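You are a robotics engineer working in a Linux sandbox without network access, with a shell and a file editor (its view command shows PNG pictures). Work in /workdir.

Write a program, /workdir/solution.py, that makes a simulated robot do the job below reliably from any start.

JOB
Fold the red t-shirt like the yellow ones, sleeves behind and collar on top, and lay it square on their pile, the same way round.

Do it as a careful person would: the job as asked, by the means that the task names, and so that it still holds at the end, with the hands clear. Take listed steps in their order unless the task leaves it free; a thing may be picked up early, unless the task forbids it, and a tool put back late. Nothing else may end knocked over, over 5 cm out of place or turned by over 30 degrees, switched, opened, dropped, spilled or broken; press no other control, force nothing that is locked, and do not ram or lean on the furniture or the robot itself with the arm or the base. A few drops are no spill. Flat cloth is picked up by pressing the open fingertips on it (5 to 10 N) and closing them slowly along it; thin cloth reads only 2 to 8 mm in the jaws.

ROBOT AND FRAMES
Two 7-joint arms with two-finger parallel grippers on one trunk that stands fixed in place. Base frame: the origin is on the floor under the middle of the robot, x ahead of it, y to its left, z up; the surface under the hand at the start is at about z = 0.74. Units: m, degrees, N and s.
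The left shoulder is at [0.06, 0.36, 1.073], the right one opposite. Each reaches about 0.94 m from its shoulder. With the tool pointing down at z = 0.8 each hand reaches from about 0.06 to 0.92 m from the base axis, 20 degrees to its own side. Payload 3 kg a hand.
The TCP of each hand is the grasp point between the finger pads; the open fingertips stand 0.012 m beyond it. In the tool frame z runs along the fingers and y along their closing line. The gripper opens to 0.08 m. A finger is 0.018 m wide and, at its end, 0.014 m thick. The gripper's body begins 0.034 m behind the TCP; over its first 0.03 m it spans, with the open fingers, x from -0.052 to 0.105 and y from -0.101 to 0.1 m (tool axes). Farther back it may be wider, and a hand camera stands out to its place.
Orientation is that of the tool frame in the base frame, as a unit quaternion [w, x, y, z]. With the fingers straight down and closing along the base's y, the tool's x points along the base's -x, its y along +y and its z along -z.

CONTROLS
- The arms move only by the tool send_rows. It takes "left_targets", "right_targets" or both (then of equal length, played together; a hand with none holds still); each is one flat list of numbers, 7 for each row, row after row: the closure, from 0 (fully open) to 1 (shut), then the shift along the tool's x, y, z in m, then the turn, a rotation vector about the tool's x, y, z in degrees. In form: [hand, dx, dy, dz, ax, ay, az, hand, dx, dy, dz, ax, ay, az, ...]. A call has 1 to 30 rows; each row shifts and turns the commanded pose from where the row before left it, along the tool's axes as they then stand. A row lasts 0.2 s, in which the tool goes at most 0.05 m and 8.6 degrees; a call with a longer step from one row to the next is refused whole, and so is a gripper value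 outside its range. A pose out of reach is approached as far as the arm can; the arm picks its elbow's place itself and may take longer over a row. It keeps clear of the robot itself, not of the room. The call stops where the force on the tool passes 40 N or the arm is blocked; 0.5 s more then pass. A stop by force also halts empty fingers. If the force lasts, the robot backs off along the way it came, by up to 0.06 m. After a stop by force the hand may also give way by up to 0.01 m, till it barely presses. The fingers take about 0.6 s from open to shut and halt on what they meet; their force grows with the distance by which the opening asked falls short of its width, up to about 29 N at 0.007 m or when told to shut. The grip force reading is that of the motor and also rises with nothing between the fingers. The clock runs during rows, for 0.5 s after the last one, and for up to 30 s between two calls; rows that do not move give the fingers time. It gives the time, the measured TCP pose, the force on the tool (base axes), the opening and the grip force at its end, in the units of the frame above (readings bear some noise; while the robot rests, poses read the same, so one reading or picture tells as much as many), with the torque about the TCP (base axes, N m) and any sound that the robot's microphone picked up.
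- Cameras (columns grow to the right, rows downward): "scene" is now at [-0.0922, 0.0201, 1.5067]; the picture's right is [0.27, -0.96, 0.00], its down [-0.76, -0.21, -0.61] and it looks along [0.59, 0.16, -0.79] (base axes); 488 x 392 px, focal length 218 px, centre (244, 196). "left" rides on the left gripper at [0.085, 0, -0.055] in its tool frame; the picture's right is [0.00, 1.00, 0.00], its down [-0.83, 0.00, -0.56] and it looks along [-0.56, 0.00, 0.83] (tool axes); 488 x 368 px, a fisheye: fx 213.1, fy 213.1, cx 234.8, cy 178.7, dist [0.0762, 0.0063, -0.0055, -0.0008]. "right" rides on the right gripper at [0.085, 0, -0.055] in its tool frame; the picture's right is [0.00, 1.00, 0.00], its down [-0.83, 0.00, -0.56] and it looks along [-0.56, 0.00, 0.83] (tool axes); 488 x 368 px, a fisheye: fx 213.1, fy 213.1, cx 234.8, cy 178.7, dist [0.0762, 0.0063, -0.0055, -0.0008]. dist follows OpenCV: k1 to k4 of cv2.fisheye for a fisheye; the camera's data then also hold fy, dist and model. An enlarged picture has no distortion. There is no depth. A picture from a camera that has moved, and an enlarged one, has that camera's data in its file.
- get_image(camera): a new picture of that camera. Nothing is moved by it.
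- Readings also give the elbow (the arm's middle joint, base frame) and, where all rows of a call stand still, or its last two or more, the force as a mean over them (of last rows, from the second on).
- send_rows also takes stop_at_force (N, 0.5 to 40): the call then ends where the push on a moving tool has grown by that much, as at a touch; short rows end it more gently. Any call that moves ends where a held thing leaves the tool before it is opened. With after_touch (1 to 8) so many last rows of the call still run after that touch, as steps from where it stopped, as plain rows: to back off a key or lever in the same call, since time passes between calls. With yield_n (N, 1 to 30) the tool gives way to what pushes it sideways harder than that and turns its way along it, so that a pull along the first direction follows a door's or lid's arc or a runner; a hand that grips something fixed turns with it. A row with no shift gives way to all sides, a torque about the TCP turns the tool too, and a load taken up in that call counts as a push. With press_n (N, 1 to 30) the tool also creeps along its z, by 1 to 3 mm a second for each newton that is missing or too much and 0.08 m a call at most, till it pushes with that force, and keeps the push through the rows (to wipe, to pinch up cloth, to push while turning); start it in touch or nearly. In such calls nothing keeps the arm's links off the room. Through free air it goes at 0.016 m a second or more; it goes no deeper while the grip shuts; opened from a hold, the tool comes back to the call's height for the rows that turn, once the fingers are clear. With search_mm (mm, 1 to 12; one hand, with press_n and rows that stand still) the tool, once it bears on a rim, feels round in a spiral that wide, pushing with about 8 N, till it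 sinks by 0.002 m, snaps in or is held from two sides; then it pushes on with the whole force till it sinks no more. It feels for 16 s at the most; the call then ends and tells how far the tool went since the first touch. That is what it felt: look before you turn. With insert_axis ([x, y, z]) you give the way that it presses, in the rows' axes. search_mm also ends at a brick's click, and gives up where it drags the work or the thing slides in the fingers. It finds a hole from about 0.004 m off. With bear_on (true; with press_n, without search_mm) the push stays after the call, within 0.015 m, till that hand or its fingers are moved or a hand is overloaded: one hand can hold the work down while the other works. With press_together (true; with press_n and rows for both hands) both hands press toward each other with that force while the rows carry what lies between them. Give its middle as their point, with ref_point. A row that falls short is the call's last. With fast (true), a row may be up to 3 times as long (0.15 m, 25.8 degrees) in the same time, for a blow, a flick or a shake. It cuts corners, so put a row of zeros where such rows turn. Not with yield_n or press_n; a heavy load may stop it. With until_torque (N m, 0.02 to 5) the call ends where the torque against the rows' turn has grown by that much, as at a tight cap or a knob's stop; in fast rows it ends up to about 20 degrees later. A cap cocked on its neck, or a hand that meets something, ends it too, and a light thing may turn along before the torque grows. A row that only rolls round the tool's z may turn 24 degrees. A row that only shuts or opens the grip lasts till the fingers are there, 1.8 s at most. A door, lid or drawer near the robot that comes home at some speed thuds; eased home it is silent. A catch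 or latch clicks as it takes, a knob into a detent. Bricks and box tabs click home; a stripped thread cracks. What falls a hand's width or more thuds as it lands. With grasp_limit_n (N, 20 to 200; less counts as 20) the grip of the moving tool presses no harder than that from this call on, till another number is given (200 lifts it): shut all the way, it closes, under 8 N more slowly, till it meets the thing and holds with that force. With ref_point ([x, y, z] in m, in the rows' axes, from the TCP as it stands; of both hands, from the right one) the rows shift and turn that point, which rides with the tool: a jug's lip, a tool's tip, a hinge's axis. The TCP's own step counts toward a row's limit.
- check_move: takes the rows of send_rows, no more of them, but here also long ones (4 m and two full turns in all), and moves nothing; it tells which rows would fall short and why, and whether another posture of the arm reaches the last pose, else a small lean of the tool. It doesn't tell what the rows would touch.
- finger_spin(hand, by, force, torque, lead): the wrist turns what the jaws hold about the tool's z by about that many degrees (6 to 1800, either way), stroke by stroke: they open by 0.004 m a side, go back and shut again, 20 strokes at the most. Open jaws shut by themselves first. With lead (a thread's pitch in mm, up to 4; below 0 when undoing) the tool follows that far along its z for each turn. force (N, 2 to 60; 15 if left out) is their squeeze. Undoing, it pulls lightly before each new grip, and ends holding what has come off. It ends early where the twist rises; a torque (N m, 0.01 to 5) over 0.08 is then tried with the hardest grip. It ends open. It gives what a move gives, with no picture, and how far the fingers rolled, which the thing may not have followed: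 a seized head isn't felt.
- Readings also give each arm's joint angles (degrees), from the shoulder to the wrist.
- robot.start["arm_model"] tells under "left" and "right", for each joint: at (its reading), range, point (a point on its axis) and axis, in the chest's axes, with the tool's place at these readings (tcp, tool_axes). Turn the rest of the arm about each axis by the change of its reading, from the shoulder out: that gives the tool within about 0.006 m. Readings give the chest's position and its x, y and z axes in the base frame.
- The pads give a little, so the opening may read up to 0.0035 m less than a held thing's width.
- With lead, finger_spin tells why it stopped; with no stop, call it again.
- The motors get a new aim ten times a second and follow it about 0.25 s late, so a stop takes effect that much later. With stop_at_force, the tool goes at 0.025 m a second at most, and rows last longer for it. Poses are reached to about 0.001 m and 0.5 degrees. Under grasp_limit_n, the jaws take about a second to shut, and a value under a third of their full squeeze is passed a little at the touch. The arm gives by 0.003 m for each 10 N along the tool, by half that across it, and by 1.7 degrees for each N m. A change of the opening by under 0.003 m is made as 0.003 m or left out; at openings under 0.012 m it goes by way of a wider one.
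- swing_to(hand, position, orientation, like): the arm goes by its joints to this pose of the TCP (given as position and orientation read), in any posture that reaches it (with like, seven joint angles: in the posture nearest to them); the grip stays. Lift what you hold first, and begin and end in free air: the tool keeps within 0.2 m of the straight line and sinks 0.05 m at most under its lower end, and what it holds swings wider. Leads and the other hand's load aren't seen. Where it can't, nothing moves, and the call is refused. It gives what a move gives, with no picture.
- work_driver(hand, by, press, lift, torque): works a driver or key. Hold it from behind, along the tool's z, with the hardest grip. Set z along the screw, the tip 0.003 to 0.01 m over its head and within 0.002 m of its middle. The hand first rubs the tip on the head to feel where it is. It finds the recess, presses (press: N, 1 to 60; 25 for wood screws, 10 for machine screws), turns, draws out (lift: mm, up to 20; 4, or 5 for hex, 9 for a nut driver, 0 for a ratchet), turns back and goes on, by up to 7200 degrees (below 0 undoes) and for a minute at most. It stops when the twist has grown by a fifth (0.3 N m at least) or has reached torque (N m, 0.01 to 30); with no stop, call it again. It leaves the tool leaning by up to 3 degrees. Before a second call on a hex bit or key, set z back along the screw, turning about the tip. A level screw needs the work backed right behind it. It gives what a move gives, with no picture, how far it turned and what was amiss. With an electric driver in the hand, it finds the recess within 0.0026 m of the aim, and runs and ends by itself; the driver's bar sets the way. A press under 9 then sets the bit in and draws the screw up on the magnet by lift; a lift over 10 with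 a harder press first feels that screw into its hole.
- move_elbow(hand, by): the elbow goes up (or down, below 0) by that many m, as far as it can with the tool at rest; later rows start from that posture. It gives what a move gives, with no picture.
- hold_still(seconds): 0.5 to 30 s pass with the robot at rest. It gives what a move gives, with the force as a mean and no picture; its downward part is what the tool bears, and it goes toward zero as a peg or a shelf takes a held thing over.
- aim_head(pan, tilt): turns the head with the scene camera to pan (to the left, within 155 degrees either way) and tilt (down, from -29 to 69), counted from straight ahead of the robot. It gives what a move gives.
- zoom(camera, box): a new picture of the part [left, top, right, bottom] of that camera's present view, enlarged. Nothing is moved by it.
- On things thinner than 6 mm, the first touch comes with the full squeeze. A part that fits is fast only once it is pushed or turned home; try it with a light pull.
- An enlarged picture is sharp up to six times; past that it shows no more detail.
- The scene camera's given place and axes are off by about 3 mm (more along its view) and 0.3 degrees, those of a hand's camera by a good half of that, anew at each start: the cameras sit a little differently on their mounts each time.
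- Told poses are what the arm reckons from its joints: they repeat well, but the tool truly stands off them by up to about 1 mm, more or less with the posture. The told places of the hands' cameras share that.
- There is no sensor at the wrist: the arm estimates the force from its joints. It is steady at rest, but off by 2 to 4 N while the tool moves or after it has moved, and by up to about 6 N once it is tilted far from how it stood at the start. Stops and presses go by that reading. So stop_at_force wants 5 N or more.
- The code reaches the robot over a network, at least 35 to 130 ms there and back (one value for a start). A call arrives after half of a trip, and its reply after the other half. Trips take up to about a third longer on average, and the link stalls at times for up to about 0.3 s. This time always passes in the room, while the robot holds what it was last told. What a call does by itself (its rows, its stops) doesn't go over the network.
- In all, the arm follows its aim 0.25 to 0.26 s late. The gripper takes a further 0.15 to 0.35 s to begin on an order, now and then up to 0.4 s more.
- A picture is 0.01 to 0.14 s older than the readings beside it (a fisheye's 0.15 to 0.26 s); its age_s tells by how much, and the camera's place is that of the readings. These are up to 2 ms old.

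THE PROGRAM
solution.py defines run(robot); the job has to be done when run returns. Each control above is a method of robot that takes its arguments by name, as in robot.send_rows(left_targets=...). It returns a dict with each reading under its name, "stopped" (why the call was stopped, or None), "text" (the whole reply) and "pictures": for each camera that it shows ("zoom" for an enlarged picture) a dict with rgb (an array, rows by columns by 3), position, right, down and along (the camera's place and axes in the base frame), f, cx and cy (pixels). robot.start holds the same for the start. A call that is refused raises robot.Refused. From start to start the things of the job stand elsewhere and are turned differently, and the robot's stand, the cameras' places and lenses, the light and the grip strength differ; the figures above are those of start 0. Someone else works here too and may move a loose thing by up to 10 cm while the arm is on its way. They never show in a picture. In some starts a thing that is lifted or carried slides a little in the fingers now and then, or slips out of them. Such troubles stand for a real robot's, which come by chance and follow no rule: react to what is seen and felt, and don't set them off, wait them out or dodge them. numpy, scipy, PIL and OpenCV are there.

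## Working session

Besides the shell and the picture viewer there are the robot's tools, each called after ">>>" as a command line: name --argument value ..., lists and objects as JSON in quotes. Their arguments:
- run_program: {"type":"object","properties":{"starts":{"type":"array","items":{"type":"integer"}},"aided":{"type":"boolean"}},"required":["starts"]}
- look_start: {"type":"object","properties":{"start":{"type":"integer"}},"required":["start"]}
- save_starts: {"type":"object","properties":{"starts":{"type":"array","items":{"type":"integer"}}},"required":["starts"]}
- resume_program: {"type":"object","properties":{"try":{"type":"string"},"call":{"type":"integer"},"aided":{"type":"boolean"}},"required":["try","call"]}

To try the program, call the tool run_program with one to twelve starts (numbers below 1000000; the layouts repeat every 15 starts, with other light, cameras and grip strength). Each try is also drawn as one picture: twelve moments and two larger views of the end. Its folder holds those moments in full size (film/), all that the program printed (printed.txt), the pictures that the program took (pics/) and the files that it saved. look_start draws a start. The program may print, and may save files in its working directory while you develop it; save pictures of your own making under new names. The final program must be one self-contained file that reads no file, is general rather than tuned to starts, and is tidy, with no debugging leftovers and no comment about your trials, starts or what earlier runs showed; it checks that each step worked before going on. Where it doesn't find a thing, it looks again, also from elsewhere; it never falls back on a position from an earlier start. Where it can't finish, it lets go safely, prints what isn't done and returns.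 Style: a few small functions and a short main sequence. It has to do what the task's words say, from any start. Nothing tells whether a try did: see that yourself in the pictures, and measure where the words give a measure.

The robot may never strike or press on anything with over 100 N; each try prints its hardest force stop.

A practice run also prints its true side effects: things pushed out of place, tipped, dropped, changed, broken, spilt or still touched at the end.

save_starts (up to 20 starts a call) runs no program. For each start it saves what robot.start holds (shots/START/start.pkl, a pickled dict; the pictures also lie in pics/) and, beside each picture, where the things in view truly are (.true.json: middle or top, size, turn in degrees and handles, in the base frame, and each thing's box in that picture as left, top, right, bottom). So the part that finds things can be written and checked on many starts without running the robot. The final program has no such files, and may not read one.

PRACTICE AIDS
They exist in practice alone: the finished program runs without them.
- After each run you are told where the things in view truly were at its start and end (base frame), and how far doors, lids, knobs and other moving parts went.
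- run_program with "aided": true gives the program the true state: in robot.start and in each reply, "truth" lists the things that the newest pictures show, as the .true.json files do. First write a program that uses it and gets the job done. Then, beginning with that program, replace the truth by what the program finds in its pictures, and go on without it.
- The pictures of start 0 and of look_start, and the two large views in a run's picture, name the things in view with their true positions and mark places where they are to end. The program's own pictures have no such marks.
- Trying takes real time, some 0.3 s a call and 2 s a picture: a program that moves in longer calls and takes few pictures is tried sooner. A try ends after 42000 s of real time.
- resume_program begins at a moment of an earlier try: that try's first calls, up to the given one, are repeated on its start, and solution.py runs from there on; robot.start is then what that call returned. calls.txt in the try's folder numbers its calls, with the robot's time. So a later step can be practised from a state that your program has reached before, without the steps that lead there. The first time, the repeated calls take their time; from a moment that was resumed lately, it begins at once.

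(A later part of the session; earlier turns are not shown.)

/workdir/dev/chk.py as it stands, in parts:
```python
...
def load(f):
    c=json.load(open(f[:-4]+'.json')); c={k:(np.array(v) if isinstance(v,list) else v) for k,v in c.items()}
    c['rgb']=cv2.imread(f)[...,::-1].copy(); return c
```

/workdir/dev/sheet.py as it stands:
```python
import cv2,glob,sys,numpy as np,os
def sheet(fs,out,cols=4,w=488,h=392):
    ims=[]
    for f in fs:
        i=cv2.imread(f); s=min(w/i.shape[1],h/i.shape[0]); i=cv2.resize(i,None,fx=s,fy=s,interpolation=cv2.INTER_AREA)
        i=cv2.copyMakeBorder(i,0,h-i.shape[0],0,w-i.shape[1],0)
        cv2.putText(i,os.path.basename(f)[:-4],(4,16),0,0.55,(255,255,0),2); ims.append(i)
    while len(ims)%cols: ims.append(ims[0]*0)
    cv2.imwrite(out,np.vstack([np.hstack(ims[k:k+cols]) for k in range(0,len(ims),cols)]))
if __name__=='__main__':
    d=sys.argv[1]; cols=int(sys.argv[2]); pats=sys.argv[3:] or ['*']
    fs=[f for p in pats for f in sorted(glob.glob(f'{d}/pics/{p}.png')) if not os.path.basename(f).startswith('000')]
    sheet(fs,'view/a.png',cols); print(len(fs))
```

```bash
cd /workdir && head -c 1500 runs/008_start18/calls.txt; echo; tail -12 runs/008_start18/calls.txt | cut -c1-400; cat runs/008_start18/printed.txt; cat runs/008_start18/log.txt | tail -22 | cut -c1-260
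```

```text
1 0.1 s get_image
2 0.2 s zoom
3 1.9 s send_rows
4 2.0 s get_image
5 2.1 s zoom
6 3.5 s send_rows
7 7.6 s send_rows
8 8.6 s send_rows
9 10.1 s send_rows
10 10.2 s get_image
11 10.2 s zoom
12 12.0 s send_rows
13 12.1 s get_image
14 12.2 s zoom
15 16.2 s send_rows
16 16.2 s get_image
17 16.3 s get_image
18 17.3 s send_rows
19 21.4 s send_rows
20 25.2 s send_rows
21 27.9 s send_rows
22 31.0 s send_rows
23 31.1 s get_image
24 31.2 s zoom
25 35.0 s send_rows
26 35.1 s get_image
27 35.1 s get_image
28 36.1 s send_rows
29 40.2 s send_rows
30 44.0 s send_rows
31 46.3 s send_rows
32 47.2 s send_rows
33 50.7 s send_rows
34 51.6 s send_rows
35 55.0 s swing_to
36 56.9 s swing_to

25 35.0 s send_rows
26 35.1 s get_image
27 35.1 s get_image
28 36.1 s send_rows
29 40.2 s send_rows
30 44.0 s send_rows
31 46.3 s send_rows
32 47.2 s send_rows
33 50.7 s send_rows
34 51.6 s send_rows
35 55.0 s swing_to
36 56.9 s swing_to
Not done: it found no way there; nothing moved
  [16.2 52s n=17 ] L [0.552 0.265 0.789] w=33.2 g=0 Fz=0.5 q=[10, 24, 0, 135, -1, 20, 52] | R [0.269 0.144 0.788] w=33.0 g=0 Fz=-1.0 q=[46, 30, 18, 126, -21, 26, 73] 
shift [ 0.001 -0.008]
shift [-0.001 -0.007]
  [17.3 62s n=2 ] L [0.552 0.258 0.76 ] w=33.2 g=0 Fz=2.5 q=[10, 28, 1, 134, 0, 16, 52] | R [0.268 0.137 0.761] w=33.0 g=0 Fz=-1.9 q=[48, 33, 16, 126, -23, 22, 74] 
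  [21.4 192s n=13 press] L [0.562 0.248 0.755] w=3.6 g=28 Fz=4.8 q=[11, 30, 0, 131, 0, 17, 53] | R [0.271 0.124 0.755] w=3.8 g=28 Fz=6.8 q=[47, 33, 15, 128, -24, 21, 74] 
pinch (0.006, 0.033, 0.003, 7) {'left': (3.6, 28, [0.0, 0.0]), 'right': (3.8, 28, [0.0, 0.0])} 
  [25.2 344s n=16 ] L [0.594 0.048 0.774] w=3.6 g=28 Fz=0.3 q=[17, 39, 12, 109, -14, 32, 17] | R [0.28  0.061 0.773] w=3.9 g=28 Fz=0.3 q=[42, 25, 16, 139, -23, 17, 70] 
  [27.9 419s n=8 ] L [0.578 0.012 0.853] w=19.6 g=0 Fz=1.2 q=[19, 31, 14, 110, -11, 40, 18] | R [0.285 0.022 0.854] w=19.9 g=0 Fz=-0.6 q=[31, 8, 26, 148, -9, 24, 57] 
flap 1 ['left', 'right']
  [31.0 431s n=12 ] L [0.599 0.32  1.01 ] w=19.6 g=0 Fz=-1.5 q=[-2, 2, 6, 124, 0, 52, 4] | R [ 0.601 -0.32   1.009] w=19.9 g=0 Fz=0.9 q=[2, 3, 1, 124, 0, 52, 3] 
  [35.0 443s n=16 ] R [ 0.607 -0.162  0.787] w=31.9 g=0 Fz=-1.2 q=[16, 32, 2, 119, -3, 28, 46] | L [ 0.304 -0.127  0.789] w=33.6 g=0 Fz=0.9 q=[34, 32, 25, 124, -4, 31, 68] 
shift [-0.007 -0.006]
shift [ 0.    -0.006]
  [36.1 451s n=2 ] R [ 0.6   -0.167  0.761] w=31.9 g=0 Fz=-1.3 q=[16, 35, 2, 119, -3, 24, 46] | L [ 0.306 -0.132  0.761] w=33.6 g=0 Fz=1.0 q=[36, 37, 23, 121, -6, 29, 69] 
  [40.2 581s n=13 press] R [ 0.607 -0.154  0.755] w=3.6 g=28 Fz=8.4 q=[17, 37, 2, 117, -3, 25, 46] | L [ 0.302 -0.119  0.756] w=3.6 g=28 Fz=5.9 q=[36, 36, 23, 124, -6, 27, 69] 
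pinch (0.006, 0.033, 0.003, 7) {'right': (3.6, 28, [0.0, -0.0]), 'left': (3.6, 28, [12.0, 2.0])} 
  [44.0 736s n=16 ] R [0.575 0.054 0.772] w=3.5 g=28 Fz=-1.0 q=[24, 45, 14, 99, -17, 37, 9] | L [ 0.292 -0.049  0.772] w=3.6 g=28 Fz=0.4 q=[29, 27, 25, 138, -2, 22, 64] 
  [46.3 823s n=8 ] R [0.562 0.068 0.772] w=20.4 g=0 Fz=-1.5 q=[12, 50, 31, 97, -36, 42, 22] | L [ 0.29  -0.037  0.773] w=19.7 g=0 Fz=-1.1 q=[28, 26, 26, 140, -2, 21, 63] FAILED None aim=[array([0.549, 0.084, 0.852]), array([ 0.286, -0.009,  0.852])]
flap -1 ['right', 'left']
  [47.2 853s n=13 ] L [ 0.298 -0.024  0.782] w=19.7 g=0 Fz=-0.7 q=[25, 24, 27, 141, -1, 22, 61] | R [0.562 0.04  0.793] w=20.4 g=0 Fz=-1.2 q=[8, 45, 32, 103, -35, 41, 20] FAILED None aim=[array([0.6 , 0.32, 1.01]), array([ 0.6 , -0.32,  1.01])]
  [50.7 900s n=8 ] L [ 0.298 -0.024  0.83 ] w=19.7 g=0 Fz=-1.5 q=[72, 14, -15, 141, 27, 32, 42] | R [0.562 0.04  0.874] w=20.4 g=0 Fz=0.1 q=[2, 38, 39, 104, -32, 48, 18] FAILED None aim=[array([ 0.298, -0.024,  0.862]), array([0.562, 0.04 , 0.873])]
  [51.6 903s n=12 ] L [ 0.298 -0.024  0.831] w=19.7 g=0 Fz=-0.7 q=[72, 14, -15, 141, 27, 32, 42] | R [0.562 0.008 0.878] w=20.4 g=0 Fz=-2.1 q=[-1, 34, 40, 109, -30, 46, 15] FAILED None aim=[array([0.6 , 0.32, 1.01]), array([ 0.6 , -0.32,  1.01])]
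```

```bash
cd /workdir && cat dev/fake.py; grep -l "short\|near" -r runs/*/log.txt runs/*/printed.txt | head
```

```text
"""Kinematic stand-in: checks row limits and the program's flow on drawn outlines."""
import sys,pickle,json,os,copy,numpy as np,cv2
from scipy.spatial.transform import Rotation as Rot
def u2(d): return np.array([np.cos(np.radians(d)),np.sin(np.radians(d))])
HALF=[(0,.1665),(.26,.1665),(.247,.203),(.337,.256),(.432,.068),(.447,.053),(.43,0)]
FOLD=[(0,.09),(.425,.09),(.432,.068),(.447,.053),(.43,0)]
def both(l,r): return np.array(l+[(u,-v) for u,v in r[::-1]])
B=[(-.113,.09),(.092,.09),(.098,.068),(.113,.053),(.098,0)]; B=both(B,B)
def yaw_of(R): x=R.apply([0,1,0]); return np.degrees(np.arctan2(x[1],x[0]))
class Fake:
    class Refused(Exception): pass
    def __init__(s,i,aided=True):
        s.start=pickle.load(open(f'/workdir/shots/{i}/start.pkl','rb'))
        s.T=json.load(open(f'/workdir/shots/{i}/pics/000_scene.true.json'))['things']; s.start['truth']=s.T
        c=np.array(s.T[0]['own_corners']); s.o=(c[0]+c[1])[:2]/2; d=np.array(s.T[0]['neck'][:2])-s.o; s.yaw=np.degrees(np.arctan2(d[1],d[0]))
        s.r={k:v for k,v in s.start.items() if k not in('pictures','arm_model')}; s.stage=0; s.t=0; s.calls=0; s.Y=max(s.T[1:3],key=lambda t:t['centre'][2])
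        s.P={h:np.array(s.r[h+'_position']) for h in('left','right')}
        s.R={h:Rot.from_quat(np.roll(s.r[h+'_orientation'],-1)) for h in s.P}; s.c={h:0 for h in s.P}; s.trace=[]; s.bad={}; s.span={h:[9,0] for h in s.P}
        s.start['pictures']={n:s.render(s.cam(n)) for n in ('scene','left','right')}
    def polys(s):
        M=np.array([u2(s.yaw),u2(s.yaw+90)]); Y=s.Y; MY=np.array([u2(Y['yaw']+90),u2(Y['yaw']+180)])
        out=[(B@MY+Y['centre'][:2],0.782,(190,152,62))]
        if s.stage<3: p=[both(HALF,HALF),both(FOLD,HALF),both(FOLD,FOLD)][s.stage]@M+s.o; z=0.743
        else: p=B@M+s.o; z=0.79 if np.linalg.norm(s.o-Y['centre'][:2])<0.1 else 0.748
        return out+[(p,z,(160,62,52))]
    def cam(s,n):
        c={k:v for k,v in s.start['pictures'][n].items()}
        if n!='scene':
            R=s.R[n]; c.update(position=s.P[n]+R.apply([0.085,0,-0.055]),right=R.apply([0,1,0]),down=R.apply([-0.827,0,-0.562]),along=R.apply([-0.562,0,0.827]))
        return c
    def render(s,c):
        h,w=c['rgb'].shape[:2]; X,Y=np.meshgrid(np.arange(w),np.arange(h)); x=(X-c['cx'])/c['f']; y=(Y-c['cy'])/c['f']; z=np.ones_like(x)
        if 'dist' in c:
            td=np.hypot(x,y)+1e-9; th=td.copy(); k=c['dist']
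            for _ in range(8): th=np.minimum(td/(1+k[0]*th**2+k[1]*th**4+k[2]*th**6+k[3]*th**8),1.5)
            x,y,z=x/td*np.sin(th),y/td*np.sin(th),np.cos(th)
        D=x[...,None]*c['right']+y[...,None]*c['down']+z[...,None]*c['along']; im=np.empty((h,w,3),np.uint8); im[:]=(170,126,78)
        for p,zz,col in s.polys():
            t=(zz-c['position'][2])/np.minimum(D[...,2],-1e-3); W=c['position'][:2]+t[...,None]*D[...,:2]
            g=np.zeros((2000,2000),np.uint8); cv2.fillPoly(g,[np.round((p+1)*1000).astype(np.int32)],1)
            m=cv2.remap(g,((W[...,0]+1)*1000).astype(np.float32),((W[...,1]+1)*1000).astype(np.float32),cv2.INTER_NEAREST)>0
            im[m]=col
        c['rgb']=im; return c
    def reply(s,**k):
        s.calls+=1
        for h in s.P:
            s.r[h+'_position']=list(s.P[h]); s.r[h+'_orientation']=list(np.roll(s.R[h].as_quat(),1)); s.r[h+'_width']=max(0.08*(1-s.c[h]),0.003); s.r[h+'_grip_force']=25.0*(s.c[h]>0.99)
        s.r['time']=round(s.t,1); return {**s.r,'stopped':None,'pictures':{},'truth':s.T,**k}
    def get_image(s,camera): return s.reply(pictures={camera:s.render(s.cam(camera))})
    def zoom(s,camera,box):
        c=s.cam(camera); c.pop('dist',None); k=0.9*min(488/(box[2]-box[0]),392/(box[3]-box[1])); assert k>0
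        c.update(f=c['f']*k,cx=(c['cx']-(box[0]+box[2])/2)*k+244,cy=(c['cy']-(box[1]+box[3])/2)*k+196,rgb=np.zeros((392,488,3)))
        return s.reply(pictures={'zoom':s.render(c)})
    def hold_still(s,seconds): s.t+=seconds; return s.reply()
    def aim_head(s,pan,tilt): return s.reply()
    def swing_to(s,hand,position,orientation,like): s.P[hand]=np.array(position); s.R[hand]=Rot.from_quat(np.roll(orientation,-1)); return s.reply()
    def send_rows(s,left_targets=None,right_targets=None,fast=False,**kw):
        rows={h:np.reshape(t,(-1,7)) for h,t in(('left',left_targets),('right',right_targets)) if t is not None}
        n={len(r) for r in rows.values()}; assert len(n)==1; n=n.pop(); assert 1<=n<=30; opened=False
        for i in range(n):
            for h,r in rows.items():
                c,d,a=r[i,0],r[i,1:4],r[i,4:]; k=3 if fast else 1
                assert 0<=c<=1,c; assert np.linalg.norm(d)<=0.05*k,(h,i,d); assert np.linalg.norm(a)<=8.6*k,(h,i,a)
                p,y=s.P[h][:2],yaw_of(s.R[h]); s.P[h]=s.P[h]+s.R[h].apply(d); s.R[h]=s.R[h]*Rot.from_rotvec(a,degrees=True)
                if ('press_n' in kw and c==0) or (s.stage>=3 and 'press_n' not in kw and c>0.99):
                    t=(yaw_of(s.R[h])-y+180)%360-180; s.o=s.P[h][:2]+(s.o-p)@np.array([u2(t),u2(t+90)]); s.yaw+=t
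                if s.c[h]>0.99 and c<0.99:
                    opened=True; s.at=np.mean([s.P[x][:2] for x in rows],0)
                s.c[h]=c
                w=np.linalg.norm((s.P[h]+s.R[h].apply([0,0,-0.21]))[:2]-[0.06,0.36 if h=='left' else -0.36]); s.span[h]=[min(s.span[h][0],w),max(s.span[h][1],w)]
                if (w<0.36 or w>0.775) and s.t>6: k=(s.stage,h[0],'shut' if c>.99 else 'open',w>.5); s.bad[k]=(max if w>.5 else min)(s.bad.get(k,w),round(w,2))
                if 'stop_at_force' in kw and s.P[h][2]<0.795: return s.reply(stopped='touch')
            s.t+=0.2; s.trace.append((s.t,{h:(s.P[h].copy(),s.R[h]) for h in s.P}))
        if opened and s.stage==2: s.o=s.at+0.085*u2(s.yaw); s.yaw+=180
        s.stage+=opened; s.t+=0.6; return s.reply()
if __name__=='__main__':
    os.chdir('/tmp'); src=open('/workdir/solution.py').read(); verbose='-v' in sys.argv
    for a in sys.argv[1:]:
        if a=='-v': continue
        open('log.txt','w').close(); g={}; exec(src,g); r=Fake(int(a)); g['run'](r)
        print('==',a,'time',round(r.t),'calls',r.calls,'stage',r.stage,' '.join(f'{k[0]}{k[1]}-{k[2]}:{v:.2f}' for k,v in r.bad.items()),'end off',np.round(r.o-r.Y['centre'][:2],3),round((r.yaw-r.Y['yaw']-90+180)%360-180,1))
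        if verbose: print(''.join(l for l in open('log.txt') if l[0] not in ' ['))
runs/007_start7/log.txt
runs/008_start15/log.txt
runs/008_start16/log.txt
runs/008_start17/log.txt
runs/008_start18/log.txt
runs/008_start19/log.txt
runs/008_start21/log.txt
runs/008_start22/log.txt
runs/008_start24/log.txt
runs/008_start25/log.txt
```

```bash
cd /workdir && python3 - <<'E'
import sys; sys.path.insert(0,'dev')
from sheet import sheet
import glob,json,numpy as np
def scene_zooms(n):
    out=[]
    for f in sorted(glob.glob(f'runs/008_start{n}/pics/*_zoom.png')):
        j=json.load(open(f[:-4]+'.json'))
        if j['position'][2]>1.4: out.append(f)
    return out
fs=scene_zooms(22)[1:]+scene_zooms(18)[1:]
print(fs)
sheet(fs,'view/a.png',4,450,380)
E
ls runs/008_start18/film
```

```text
['runs/008_start22/pics/015_zoom.png', 'runs/008_start22/pics/028_zoom.png', 'runs/008_start22/pics/044_zoom.png', 'runs/008_start22/pics/055_zoom.png', 'runs/008_start22/pics/066_zoom.png', 'runs/008_start22/pics/077_zoom.png', 'runs/008_start22/pics/083_zoom.png', 'runs/008_start22/pics/089_zoom.png', 'runs/008_start18/pics/015_zoom.png', 'runs/008_start18/pics/028_zoom.png']
00_0s.png
01_0s.png
02_8s.png
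03_12s.png
04_17s.png
05_25s.png
06_31s.png
07_36s.png
08_44s.png
09_51s.png
10_57s.png
11_57s.png
```

View /workdir/view/a.png

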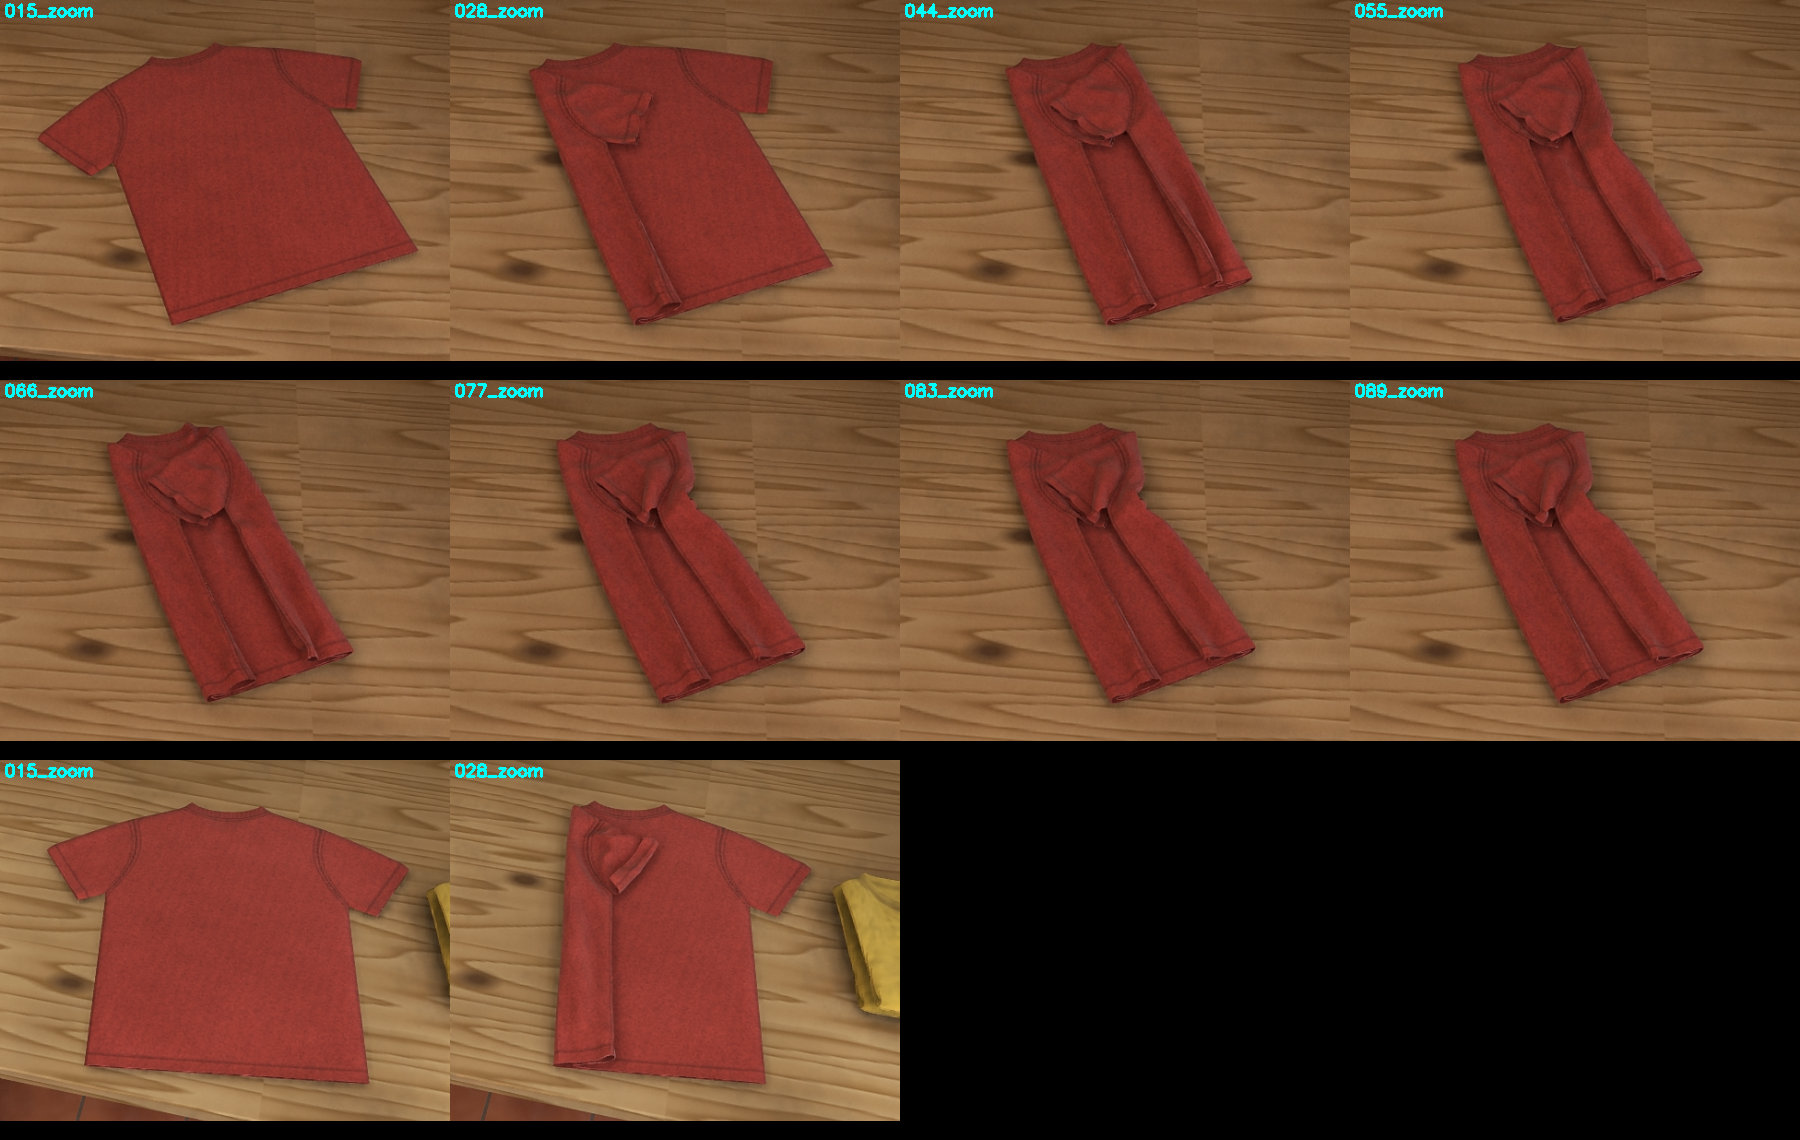

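```bash
cd /workdir && cat > dev/zs.py <<'E'
import sys; sys.path.insert(0,'/workdir/dev')
from sheet import sheet
import glob,json,numpy as np
def zooms(run,kind):
    out=[]
    for f in sorted(glob.glob(f'/workdir/runs/{run}/pics/*_zoom.png')):
        z=json.load(open(f[:-4]+'.json'))['position'][2]
        if kind==('scene' if z>1.4 else 'down' if z>0.97 else 'grip'): out.append(f)
    return out
E
python3 - <<'E'
exec(open('dev/zs.py').read())
fs=[]
for n in (15,16,17,19):
    r=f'008_start{n}'; s=zooms(r,'scene'); d=zooms(r,'down')
    fs+=s[-3:]+[d[3],d[-1]]
sheet(fs,'view/a.png',5,390,340)
fs=[]
for n in (21,24,25,27):
    r=f'008_start{n}'; s=zooms(r,'scene'); d=zooms(r,'down')
    fs+=s[-3:]+[d[3],d[-1]]
sheet(fs,'view/b.png',5,390,340)
E
```

```text
(no output)
```

View /workdir/view/a.png

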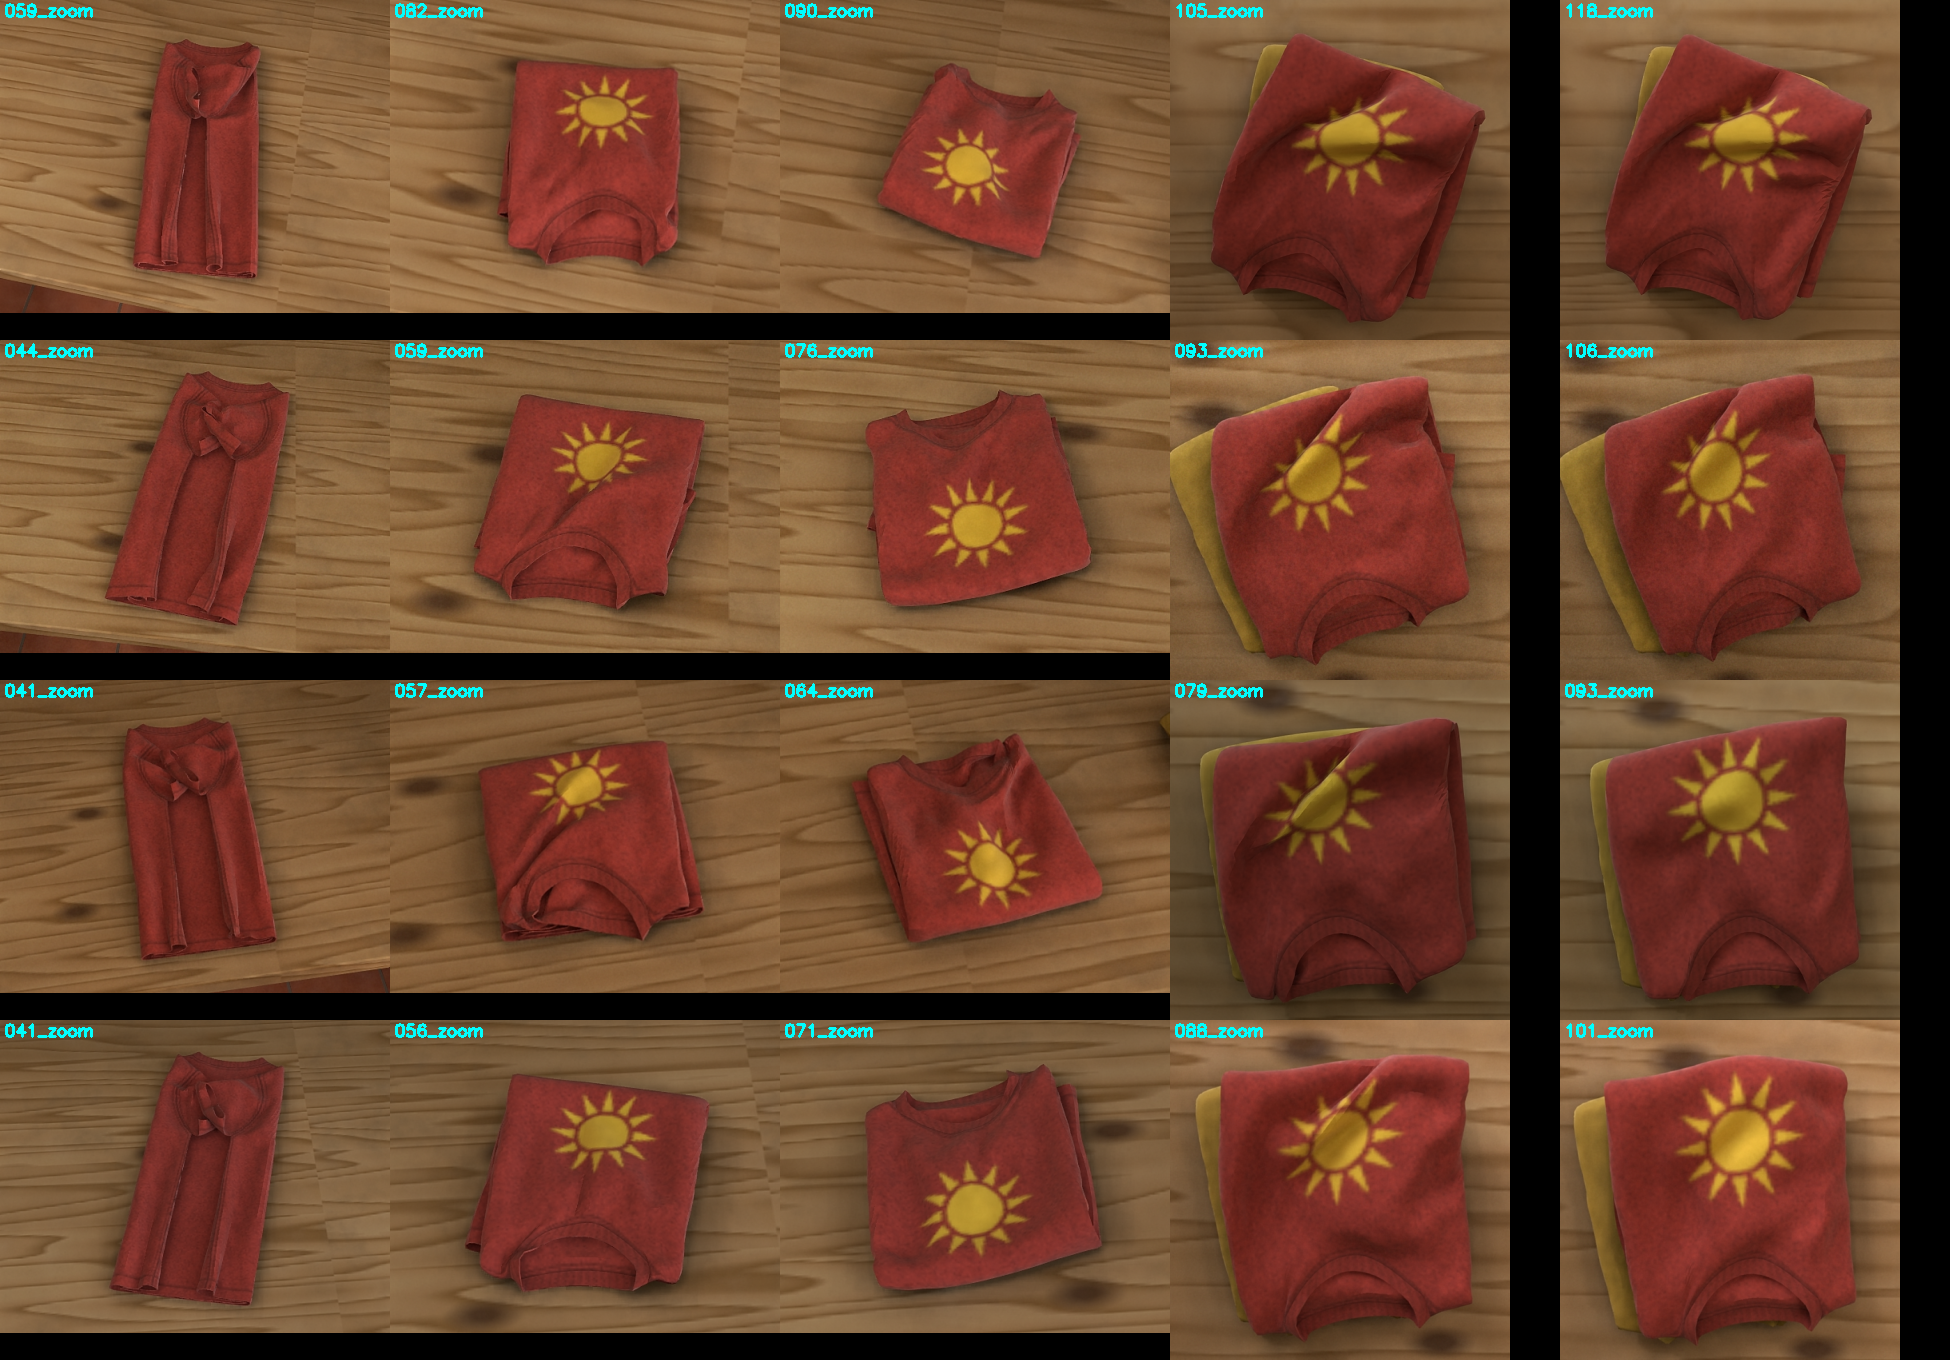

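View /workdir/view/b.png

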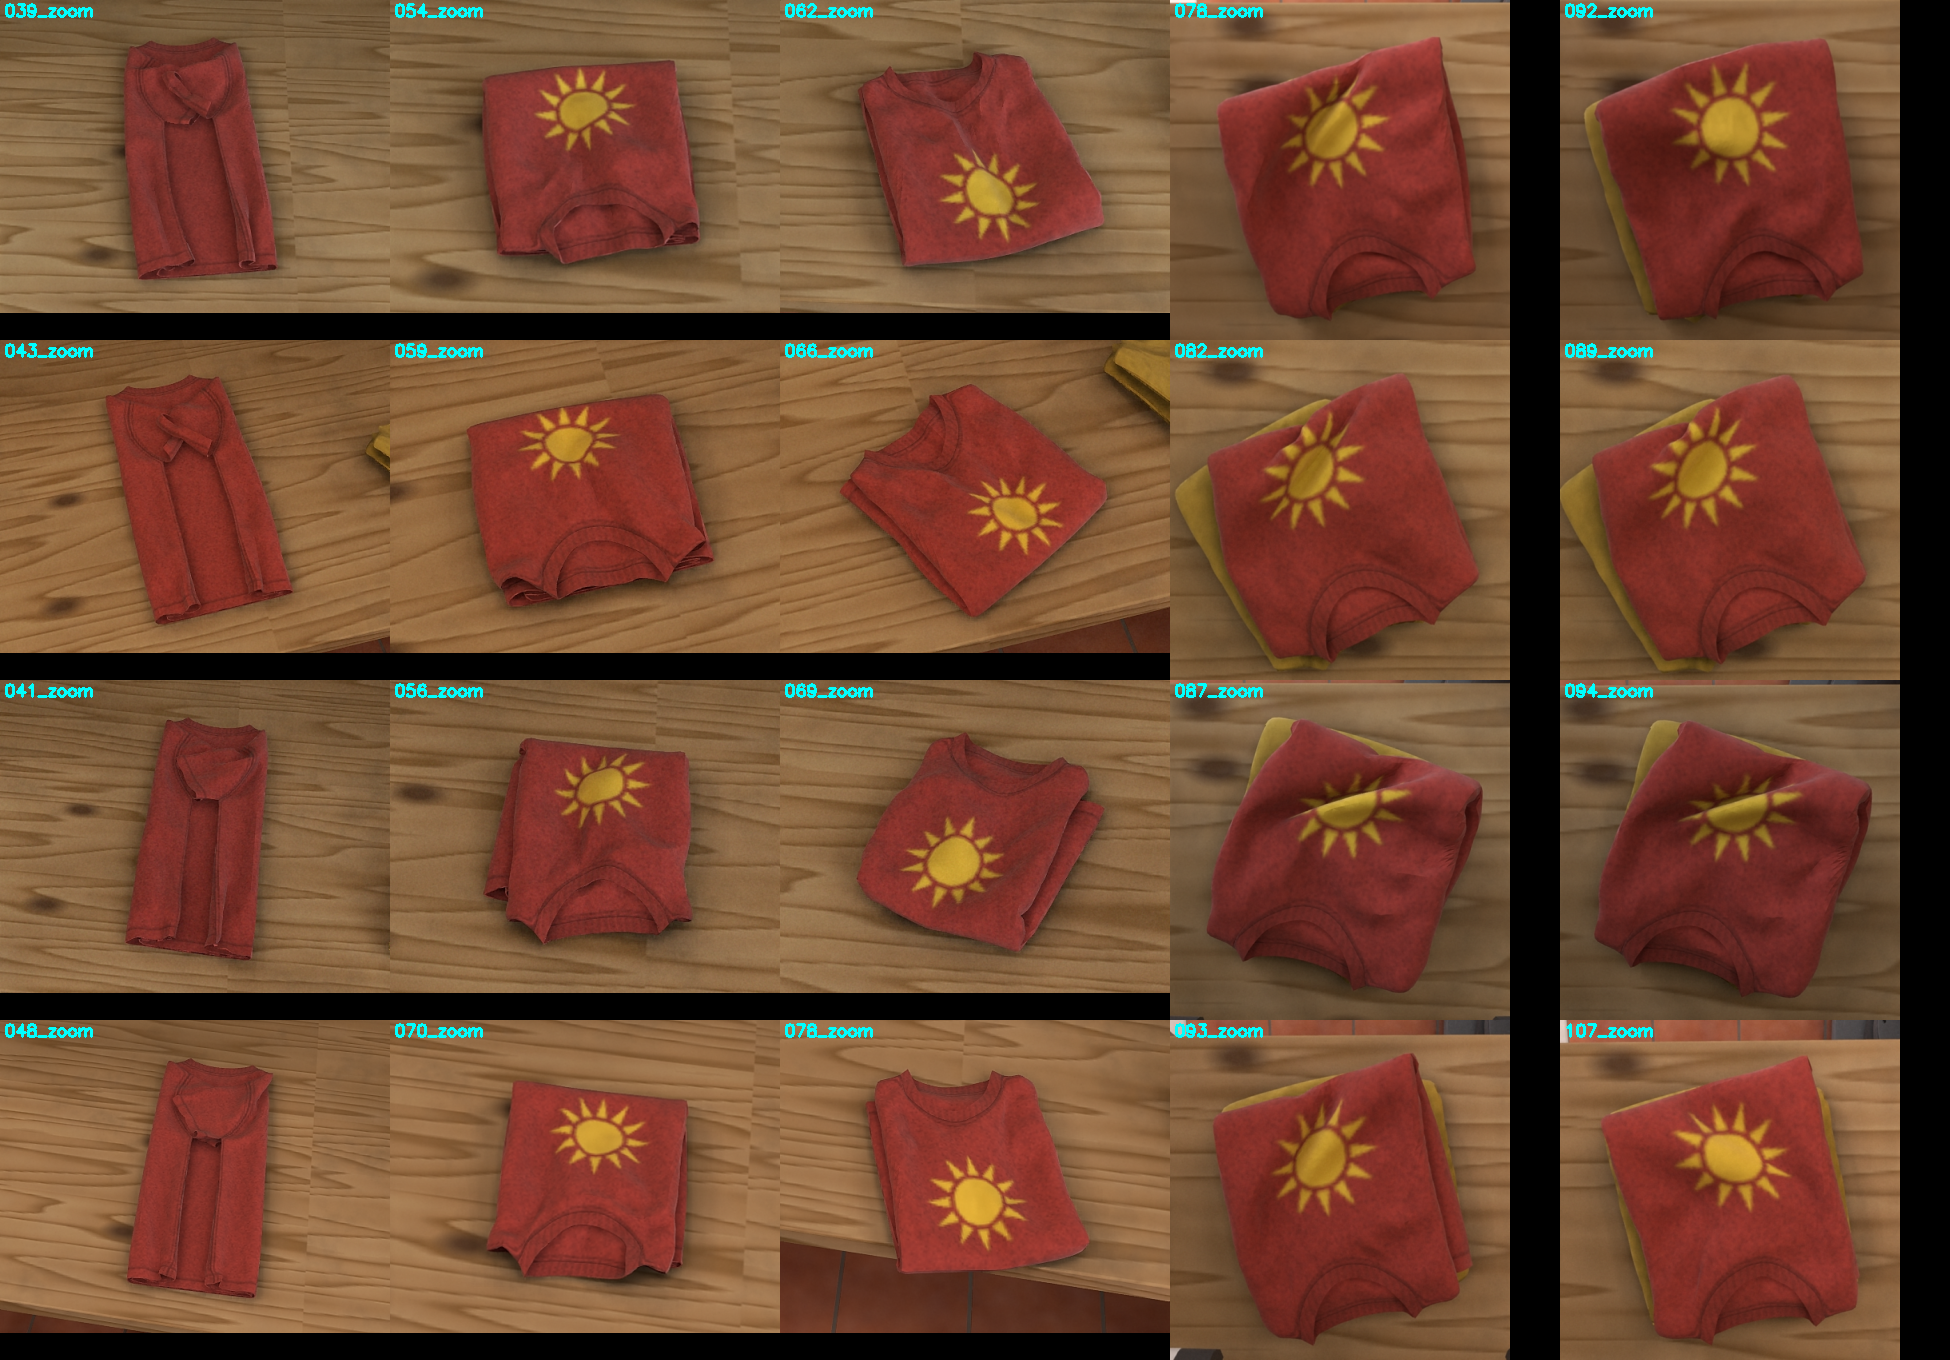

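```bash
cd /workdir && sed -n '/^def .*/,$p' dev/e4.py | tail -120; for n in 0 1 2 3 4 5 6 7 8 10 12 14; do echo "== $n $(grep -i -m1 -E 'variant|mode' runs/007_start$n/log.txt | cut -c1-200)"; done
```

```text
    A.base = {h: A.pos(h) for h in grips}
    return shift
def let_go(A, dirs, w, sweep, rise):
    A.play({h: [(A.pos(h), A.rot(h), c_of(w))] * 2 + [(A.pos(h) + (unit(d) * sweep + Z * rise) * t, A.rot(h), c_of(w)) for t in (.25, .5, .75, 1) if sweep] + [(A.pos(h) + unit(d) * sweep + Z * (rise + z), A.rot(h), c_of(w)) for z in (0.03, 0.07, 0.11)] for h, d in dirs.items()})
    A.log('released')
def fold_side(robot, A, S, s, hw, f, var):
    gap, w, end_h, opening, sweep, rise, tilt = var
    far, near = ('left', 'right') if s > 0 else ('right', 'left')
    v_side = np.median([S.side(s, S.u0 + d) for d in (0.03, 0.06, 0.09, 0.12, 0.15, 0.18)])
    v_mid = v_side - s * hw
    hem = S.end(-1, v_side - s * 0.02)
    tip = S.pts[np.argmax(s * S.v + 0.2 * S.u)]
    out = s * (S.v - v_side) > 0.015
    low = S.pts[out][np.argmax((0.3 * s * S.v - S.u)[out])]
    d = low - tip; normal = np.degrees(np.arctan2(d[1], d[0])) - s * 90
    a = (normal - (S.yaw + s * 90) + 180) % 360 - 180
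    edge = {far: (tip + 0.36 * d, a), near: (S.xy(hem + 0.016, S.side(s, hem + 0.02)), 0)}
    shift = pinch(robot, A, S, {h: (e, S.yaw + s * 90 + a, S.yaw + a) for h, (e, a) in edge.items()}, w, gap)
    extra = {far: 0.016, near: 0.006}
    def arc(h, t):
        p = A.base[h][:2]; r = s * ((p - shift[h]) @ S.V - v_mid) - f - extra[h]
        return at(p + s * S.V * r * (np.cos(t) - 1), 0.016 + (end_h - 0.016) * t / np.pi + 0.75 * r * np.sin(t)), ori(S.yaw + edge[h][1] * np.cos(t), unit(S.yaw) * s * tilt * (t / np.pi) ** 2), 1.0
    ts = np.linspace(0, np.pi, 13)[1:]
    A.move({h: [arc(h, t) for t in ts[:3]] for h in HANDS})
    A.move({h: [arc(h, t) for t in ts[3:]] for h in HANDS}); A.log('down')
    robot.zoom(camera=near, box=[135, 130, 335, 290])
    let_go(A, {h: S.yaw - s * 90 - edge[h][1] for h in HANDS}, opening, sweep, rise)
def fold_half(robot, A, S, var):
    gap, w, dip, end_h, opening, sweep, rise, tilt = var
    v = {'left': S.side(1, S.u1 - 0.04) - 0.02, 'right': S.side(-1, S.u1 - 0.04) + 0.02}
    sg = {'left': 1, 'right': -1}
    grips = {h: (S.xy(S.end(1, v[h]), v[h]), S.yaw, S.yaw - 90 * sg[h]) for h in HANDS}
    lean = {h: -unit(S.yaw) * sg[h] * 5 for h in HANDS}
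    shift = pinch(robot, A, S, grips, w, gap, thick=0.005, lean=lean, dip=dip)
    for h in HANDS: robot.zoom(camera=h, box=[135, 130, 335, 290])
    hem = np.median([S.end(-1, x) for x in np.linspace(v['right'], v['left'], 7)])
    pull = max(0.0, min(0.12, 0.76 - max(A.pos(h)[0] for h in HANDS)))
    def arc(h, t):
        p = A.base[h][:2]; r = ((p - shift[h]) @ S.U - (hem + 0.035)) / 2
        k = t / np.pi
        R = Rot.from_rotvec(unit(S.yaw + 90) * (dip * (1 - k) - tilt * k * k), degrees=True) * ori(grips[h][2], lean[h])
        return at(p + S.U * (pull + r * (np.cos(t) - 1)), 0.028 + (end_h - 0.028) * k + 0.72 * r * np.sin(t)), R, 1.0
    ts = np.linspace(0, np.pi, 19)
    A.move({h: [(A.pos(h) + 0.01 * Z, None, None)] + [arc(h, t) for t in ts[:11]] for h in HANDS}, step=0.035); A.log('mid'); say('pull', pull); robot.get_image(camera='left')
    A.move({h: [arc(h, t) for t in ts[11:]] for h in HANDS}); A.log('down'); robot.get_image(camera='left')
    let_go(A, {h: S.yaw + 180 for h in HANDS}, opening, sweep, rise)
def spin(robot, A, B, to, to_yaw, press):
    h = 'right'; turn = (to_yaw - B.yaw) % 360 - 360
    yaw0 = B.yaw % 360 - 40
    say('spin', yaw0, turn)
    A.move({h: [(at(B.mid, 0.12), ori(min(yaw0, 100)), 0.0), (at(B.mid, 0.10), ori(yaw0), 0.0), (at(B.mid, 0.032), ori(yaw0), 0.0)]}, step=0.048)
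    A.move({h: [(at(B.mid, 0.012), None, None)]}, step=0.004, stop_at_force=5); A.log('touch')
    p = A.pos(h); n = 27
    A.play({h: [(p, A.rot(h), 0.0)] * 3 + [(p + np.r_[to - B.mid, 0] * t, ori(yaw0 + turn * t), 0.0) for t in np.arange(1, n + 1) / n]}, press_n=press); A.log('spun')
    A.move({h: [(A.pos(h) + 0.12 * Z, None, None)]})
def carry(robot, A, B, where, pile, pile_yaw, w, gap, dip, lift, sweep):
    h = 'right'; a, b = where; H = 0.044
    hl, hb = (B.u1 - B.u0) / 2, (B.v1 - B.v0) / 2
    rel = np.degrees(np.arctan2(b * hb, a * hl)); out = B.yaw + rel
    d = B.pts - B.mid; band = abs(d @ u2(out + 90)) < 0.005
    r = (d[band] @ u2(out)).max(); edge = B.mid + r * u2(out)
    out = (out + 180) % 360 - 180; out2 = pile_yaw + rel
    turn = (out2 - out + 270) % 360 - 270
    yaw0 = out + 90
    say('carry', rel, out, out2, yaw0, turn, 'size', 2 * hl, 2 * hb)
    A.move({h: [(at(edge, 0.15), ori(np.clip(yaw0, -100, 100)), None)]}, step=0.048)
    shift = pinch(robot, A, B, {h: (edge, out, yaw0)}, w, gap, thick=0.008, press=9, dip=dip, colour='bundle')[h]
    robot.get_image(camera=h)
    p0 = A.pos(h)[:2]; r0 = (p0 - shift - B.mid) @ u2(out); z0 = A.pos(h)[2] - TABLE
    end = pile + u2(out2) * r0; entry = pile - u2(out2) * (r + 0.02)
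    k = 0.6 * np.linalg.norm(entry - p0) if abs(turn) > 60 else 0.33 * np.linalg.norm(entry - p0)
    t = np.linspace(0, 1, 200)[:, None]
    for k in k * np.linspace(1, 0.2, 9):
        path = (1 - t) ** 3 * p0 + 3 * t * (1 - t) ** 2 * (p0 + k * u2(out)) + 3 * t * t * (1 - t) * (entry - k * u2(out2)) + t ** 3 * entry
        if np.linalg.norm(path - [0.06, -0.36], axis=1).max() < 0.77: break
    path = np.vstack([path, np.linspace(entry, end, 100)[1:]])
    s = np.r_[0, np.cumsum(np.linalg.norm(np.diff(path, axis=0), axis=1))]
    c = p0 - 0.11 * u2(out); head = []
    for p in path:
        e = (p - c) / np.linalg.norm(p - c); c = p - 0.11 * e; head.append(np.arctan2(e[1], e[0]))
    head = np.degrees(np.unwrap(head)); head += out - head[0]
    say('residual', head[-1] - out - turn); head += (out + turn - head[-1]) * (s / s[-1]) ** 2
    se = s[199]
    z = np.interp(s, [0, 0.03, max(se - 0.15, 0.031), max(se - 0.05, 0.032), se + 0.06, se + 0.13, s[-1] + 1e-6 if s[-1] > se + 0.13 else se + 0.14], [z0, z0 + 0.012, z0 + 0.012, lift, lift, H + z0 + 0.012, H + z0 + 0.004])
    idx = np.searchsorted(s, np.linspace(0, s[-1], int(s[-1] / 0.02) + 2)[1:] - 1e-9)
    way = [(at(path[i], z[i]), Rot.from_rotvec(unit(head[i] + 90) * dip, degrees=True) * ori(head[i] + 90), None) for i in idx]
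    i1, i2 = np.searchsorted(s[idx], [se - 0.01, se + 0.11]); cam = robot.start['pictures']['scene']
    A.move({h: way[:i1]}); A.log('entry'); zoom_at(robot, cam, at(entry, 0.04), 0.22)
    A.move({h: way[i1:i2]}); zoom_at(robot, cam, at(entry, 0.04), 0.22)
    A.move({h: way[i2:]}); A.log('laid'); robot.get_image(camera=h)
    let_go(A, {h: out2}, 0.03, sweep, 0.01)
    A.move({h: [(at(pile, 0.28), ori(np.clip(yaw0 + turn, -80, 80)), 0.0), (at(pile, 0.28), ori(0, (0, 25, 0)), 0.0)]}, step=0.048)
    robot.zoom(camera=h, box=[130, 110, 340, 280])
    A.move({h: [(at((0.6, -0.1), 0.35), ori(0), 0.0)]}, step=0.048)
    zoom_at(robot, cam, at(pile, 0.05), 0.14)
SV = [(-0.005, 0.028, 0.034, 0.02, 0.035, 0.0, 0), (-0.005, 0.028, 0.030, 0.02, 0.035, 0.025, 0), (-0.005, 0.028, 0.030, 0.03, 0.0, 0.0, 0),
      (-0.005, 0.028, 0.042, 0.012, 0.035, 0.0, 0), (-0.005, 0.022, 0.034, 0.02, 0.035, 0.01, 0), (-0.005, 0.028, 0.034, 0.015, 0.035, 0.015, 20)]
HV = [(-0.004, 0.03, 5, 0.045, 0.02, 0.05, 0, 0), (-0.004, 0.03, 5, 0.045, 0.015, 0.05, 0, 25), (0.004, 0.036, 7, 0.045, 0.02, 0.05, 0, 0), (-0.004, 0.03, 5, 0.038, 0.02, 0.05, 0, 12)]
XS = [0.537, 0.494, 0.553, 0.502, 0.522, 0.526, 0.565, 0.547, 0.505, 0.536, 0.539, 0.506, 0.599, 0.479, 0.52]
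PLAN = {6: (0, 3, 0, 'fold'), 12: (1, 4, 1, 'fold'), 4: (2, 5, 2, 'fold'), 10: (3, 0, 3, 'fold'),
        0: (4, 1, 0, 'corner'), 2: (5, 2, 1, 'corner'), 8: (0, 4, 2, 'corner'), 14: (1, 5, 3, 'corner'),
        1: (2, 3, 0, 'spin'), 3: (3, 1, 1, 'spin'), 5: (4, 2, 2, 'spin'), 7: (5, 0, 3, 'spin')}
def run(robot):
    A = Arms(robot)
    T = robot.start['truth']; n = XS.index(red(T)['centre'][0]); s1, s2, hv, how = PLAN[n]
    S = Shape(find(robot, 'red'), 0)
    hw = np.median([S.side(1, S.u0 + d) - S.side(-1, S.u0 + d) for d in (0.05, 0.1, 0.15)]) / 2
    for s, var in ((1, s1), (-1, s2)):
        fold_side(robot, A, S, s, hw, 0.09, SV[var])
        park(A, S.mid); S = Shape(find(robot, 'red'), S.yaw)
        say('widths', var, np.array([S.side(1, S.u0 + d) - S.side(-1, S.u0 + d) for d in (0.02, 0.1, 0.2, 0.3, 0.39)]), 'len', round(S.u1 - S.u0, 3))
    fold_half(robot, A, S, HV[hv])
    park(A, S.mid); B = Shape(hull(find(robot, 'red', 0.008)), S.yaw + 180)
    Y = [t for t in robot.get_image(camera='scene')['truth'] if 'yellow' in t['name']]; Y = max(Y, key=lambda t: t['centre'][2])
    pile, pile_yaw = np.array(Y['centre'][:2]), Y['yaw'] + 90
    if how == 'spin':
        spin(robot, A, B, pile + u2(pile_yaw + 90) * 0.33 + u2(pile_yaw) * 0.02, pile_yaw, 4 if n < 4 else 7)
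        A.move({'right': [(at((0.48, -0.4), 0.27), ori(0), None)]}, step=0.048)
        B = Shape(hull(find(robot, 'red', 0.008)), pile_yaw)
    carry(robot, A, B, {'fold': (-1, 0), 'corner': (-1, -1), 'spin': (0, -1)}[how], pile, pile_yaw, 0.05, 0.006, 5, 0.085 if how == 'corner' else 0.105, 0.045)
== 0 
== 1 
== 2 
== 3 
== 4 
== 5 
== 6 
== 7 
== 8 
== 10 
== 12 
== 14 
```

```bash
cd /workdir && python3 - <<'E'
exec(open('dev/zs.py').read())
fs=[]
for grp in ((6,12,4,10),(0,2,8,14),(1,3,5,7)):
    for n in grp:
        z=sorted(glob.glob(f'runs/007_start{n}/pics/*_zoom.png'))
        fs.append(z[-2])
sheet(fs,'view/a.png',4,450,400)
fs=[]
for n in (0,2,1,3):
    z=sorted(glob.glob(f'runs/007_start{n}/pics/*_zoom.png'))
    fs+=z[-4:-2]+[sorted(glob.glob(f'runs/007_start{n}/pics/*_right.png'))[-1],z[-1]]
sheet(fs,'view/b.png',4,450,380)
E
```

```text
(no output)
```

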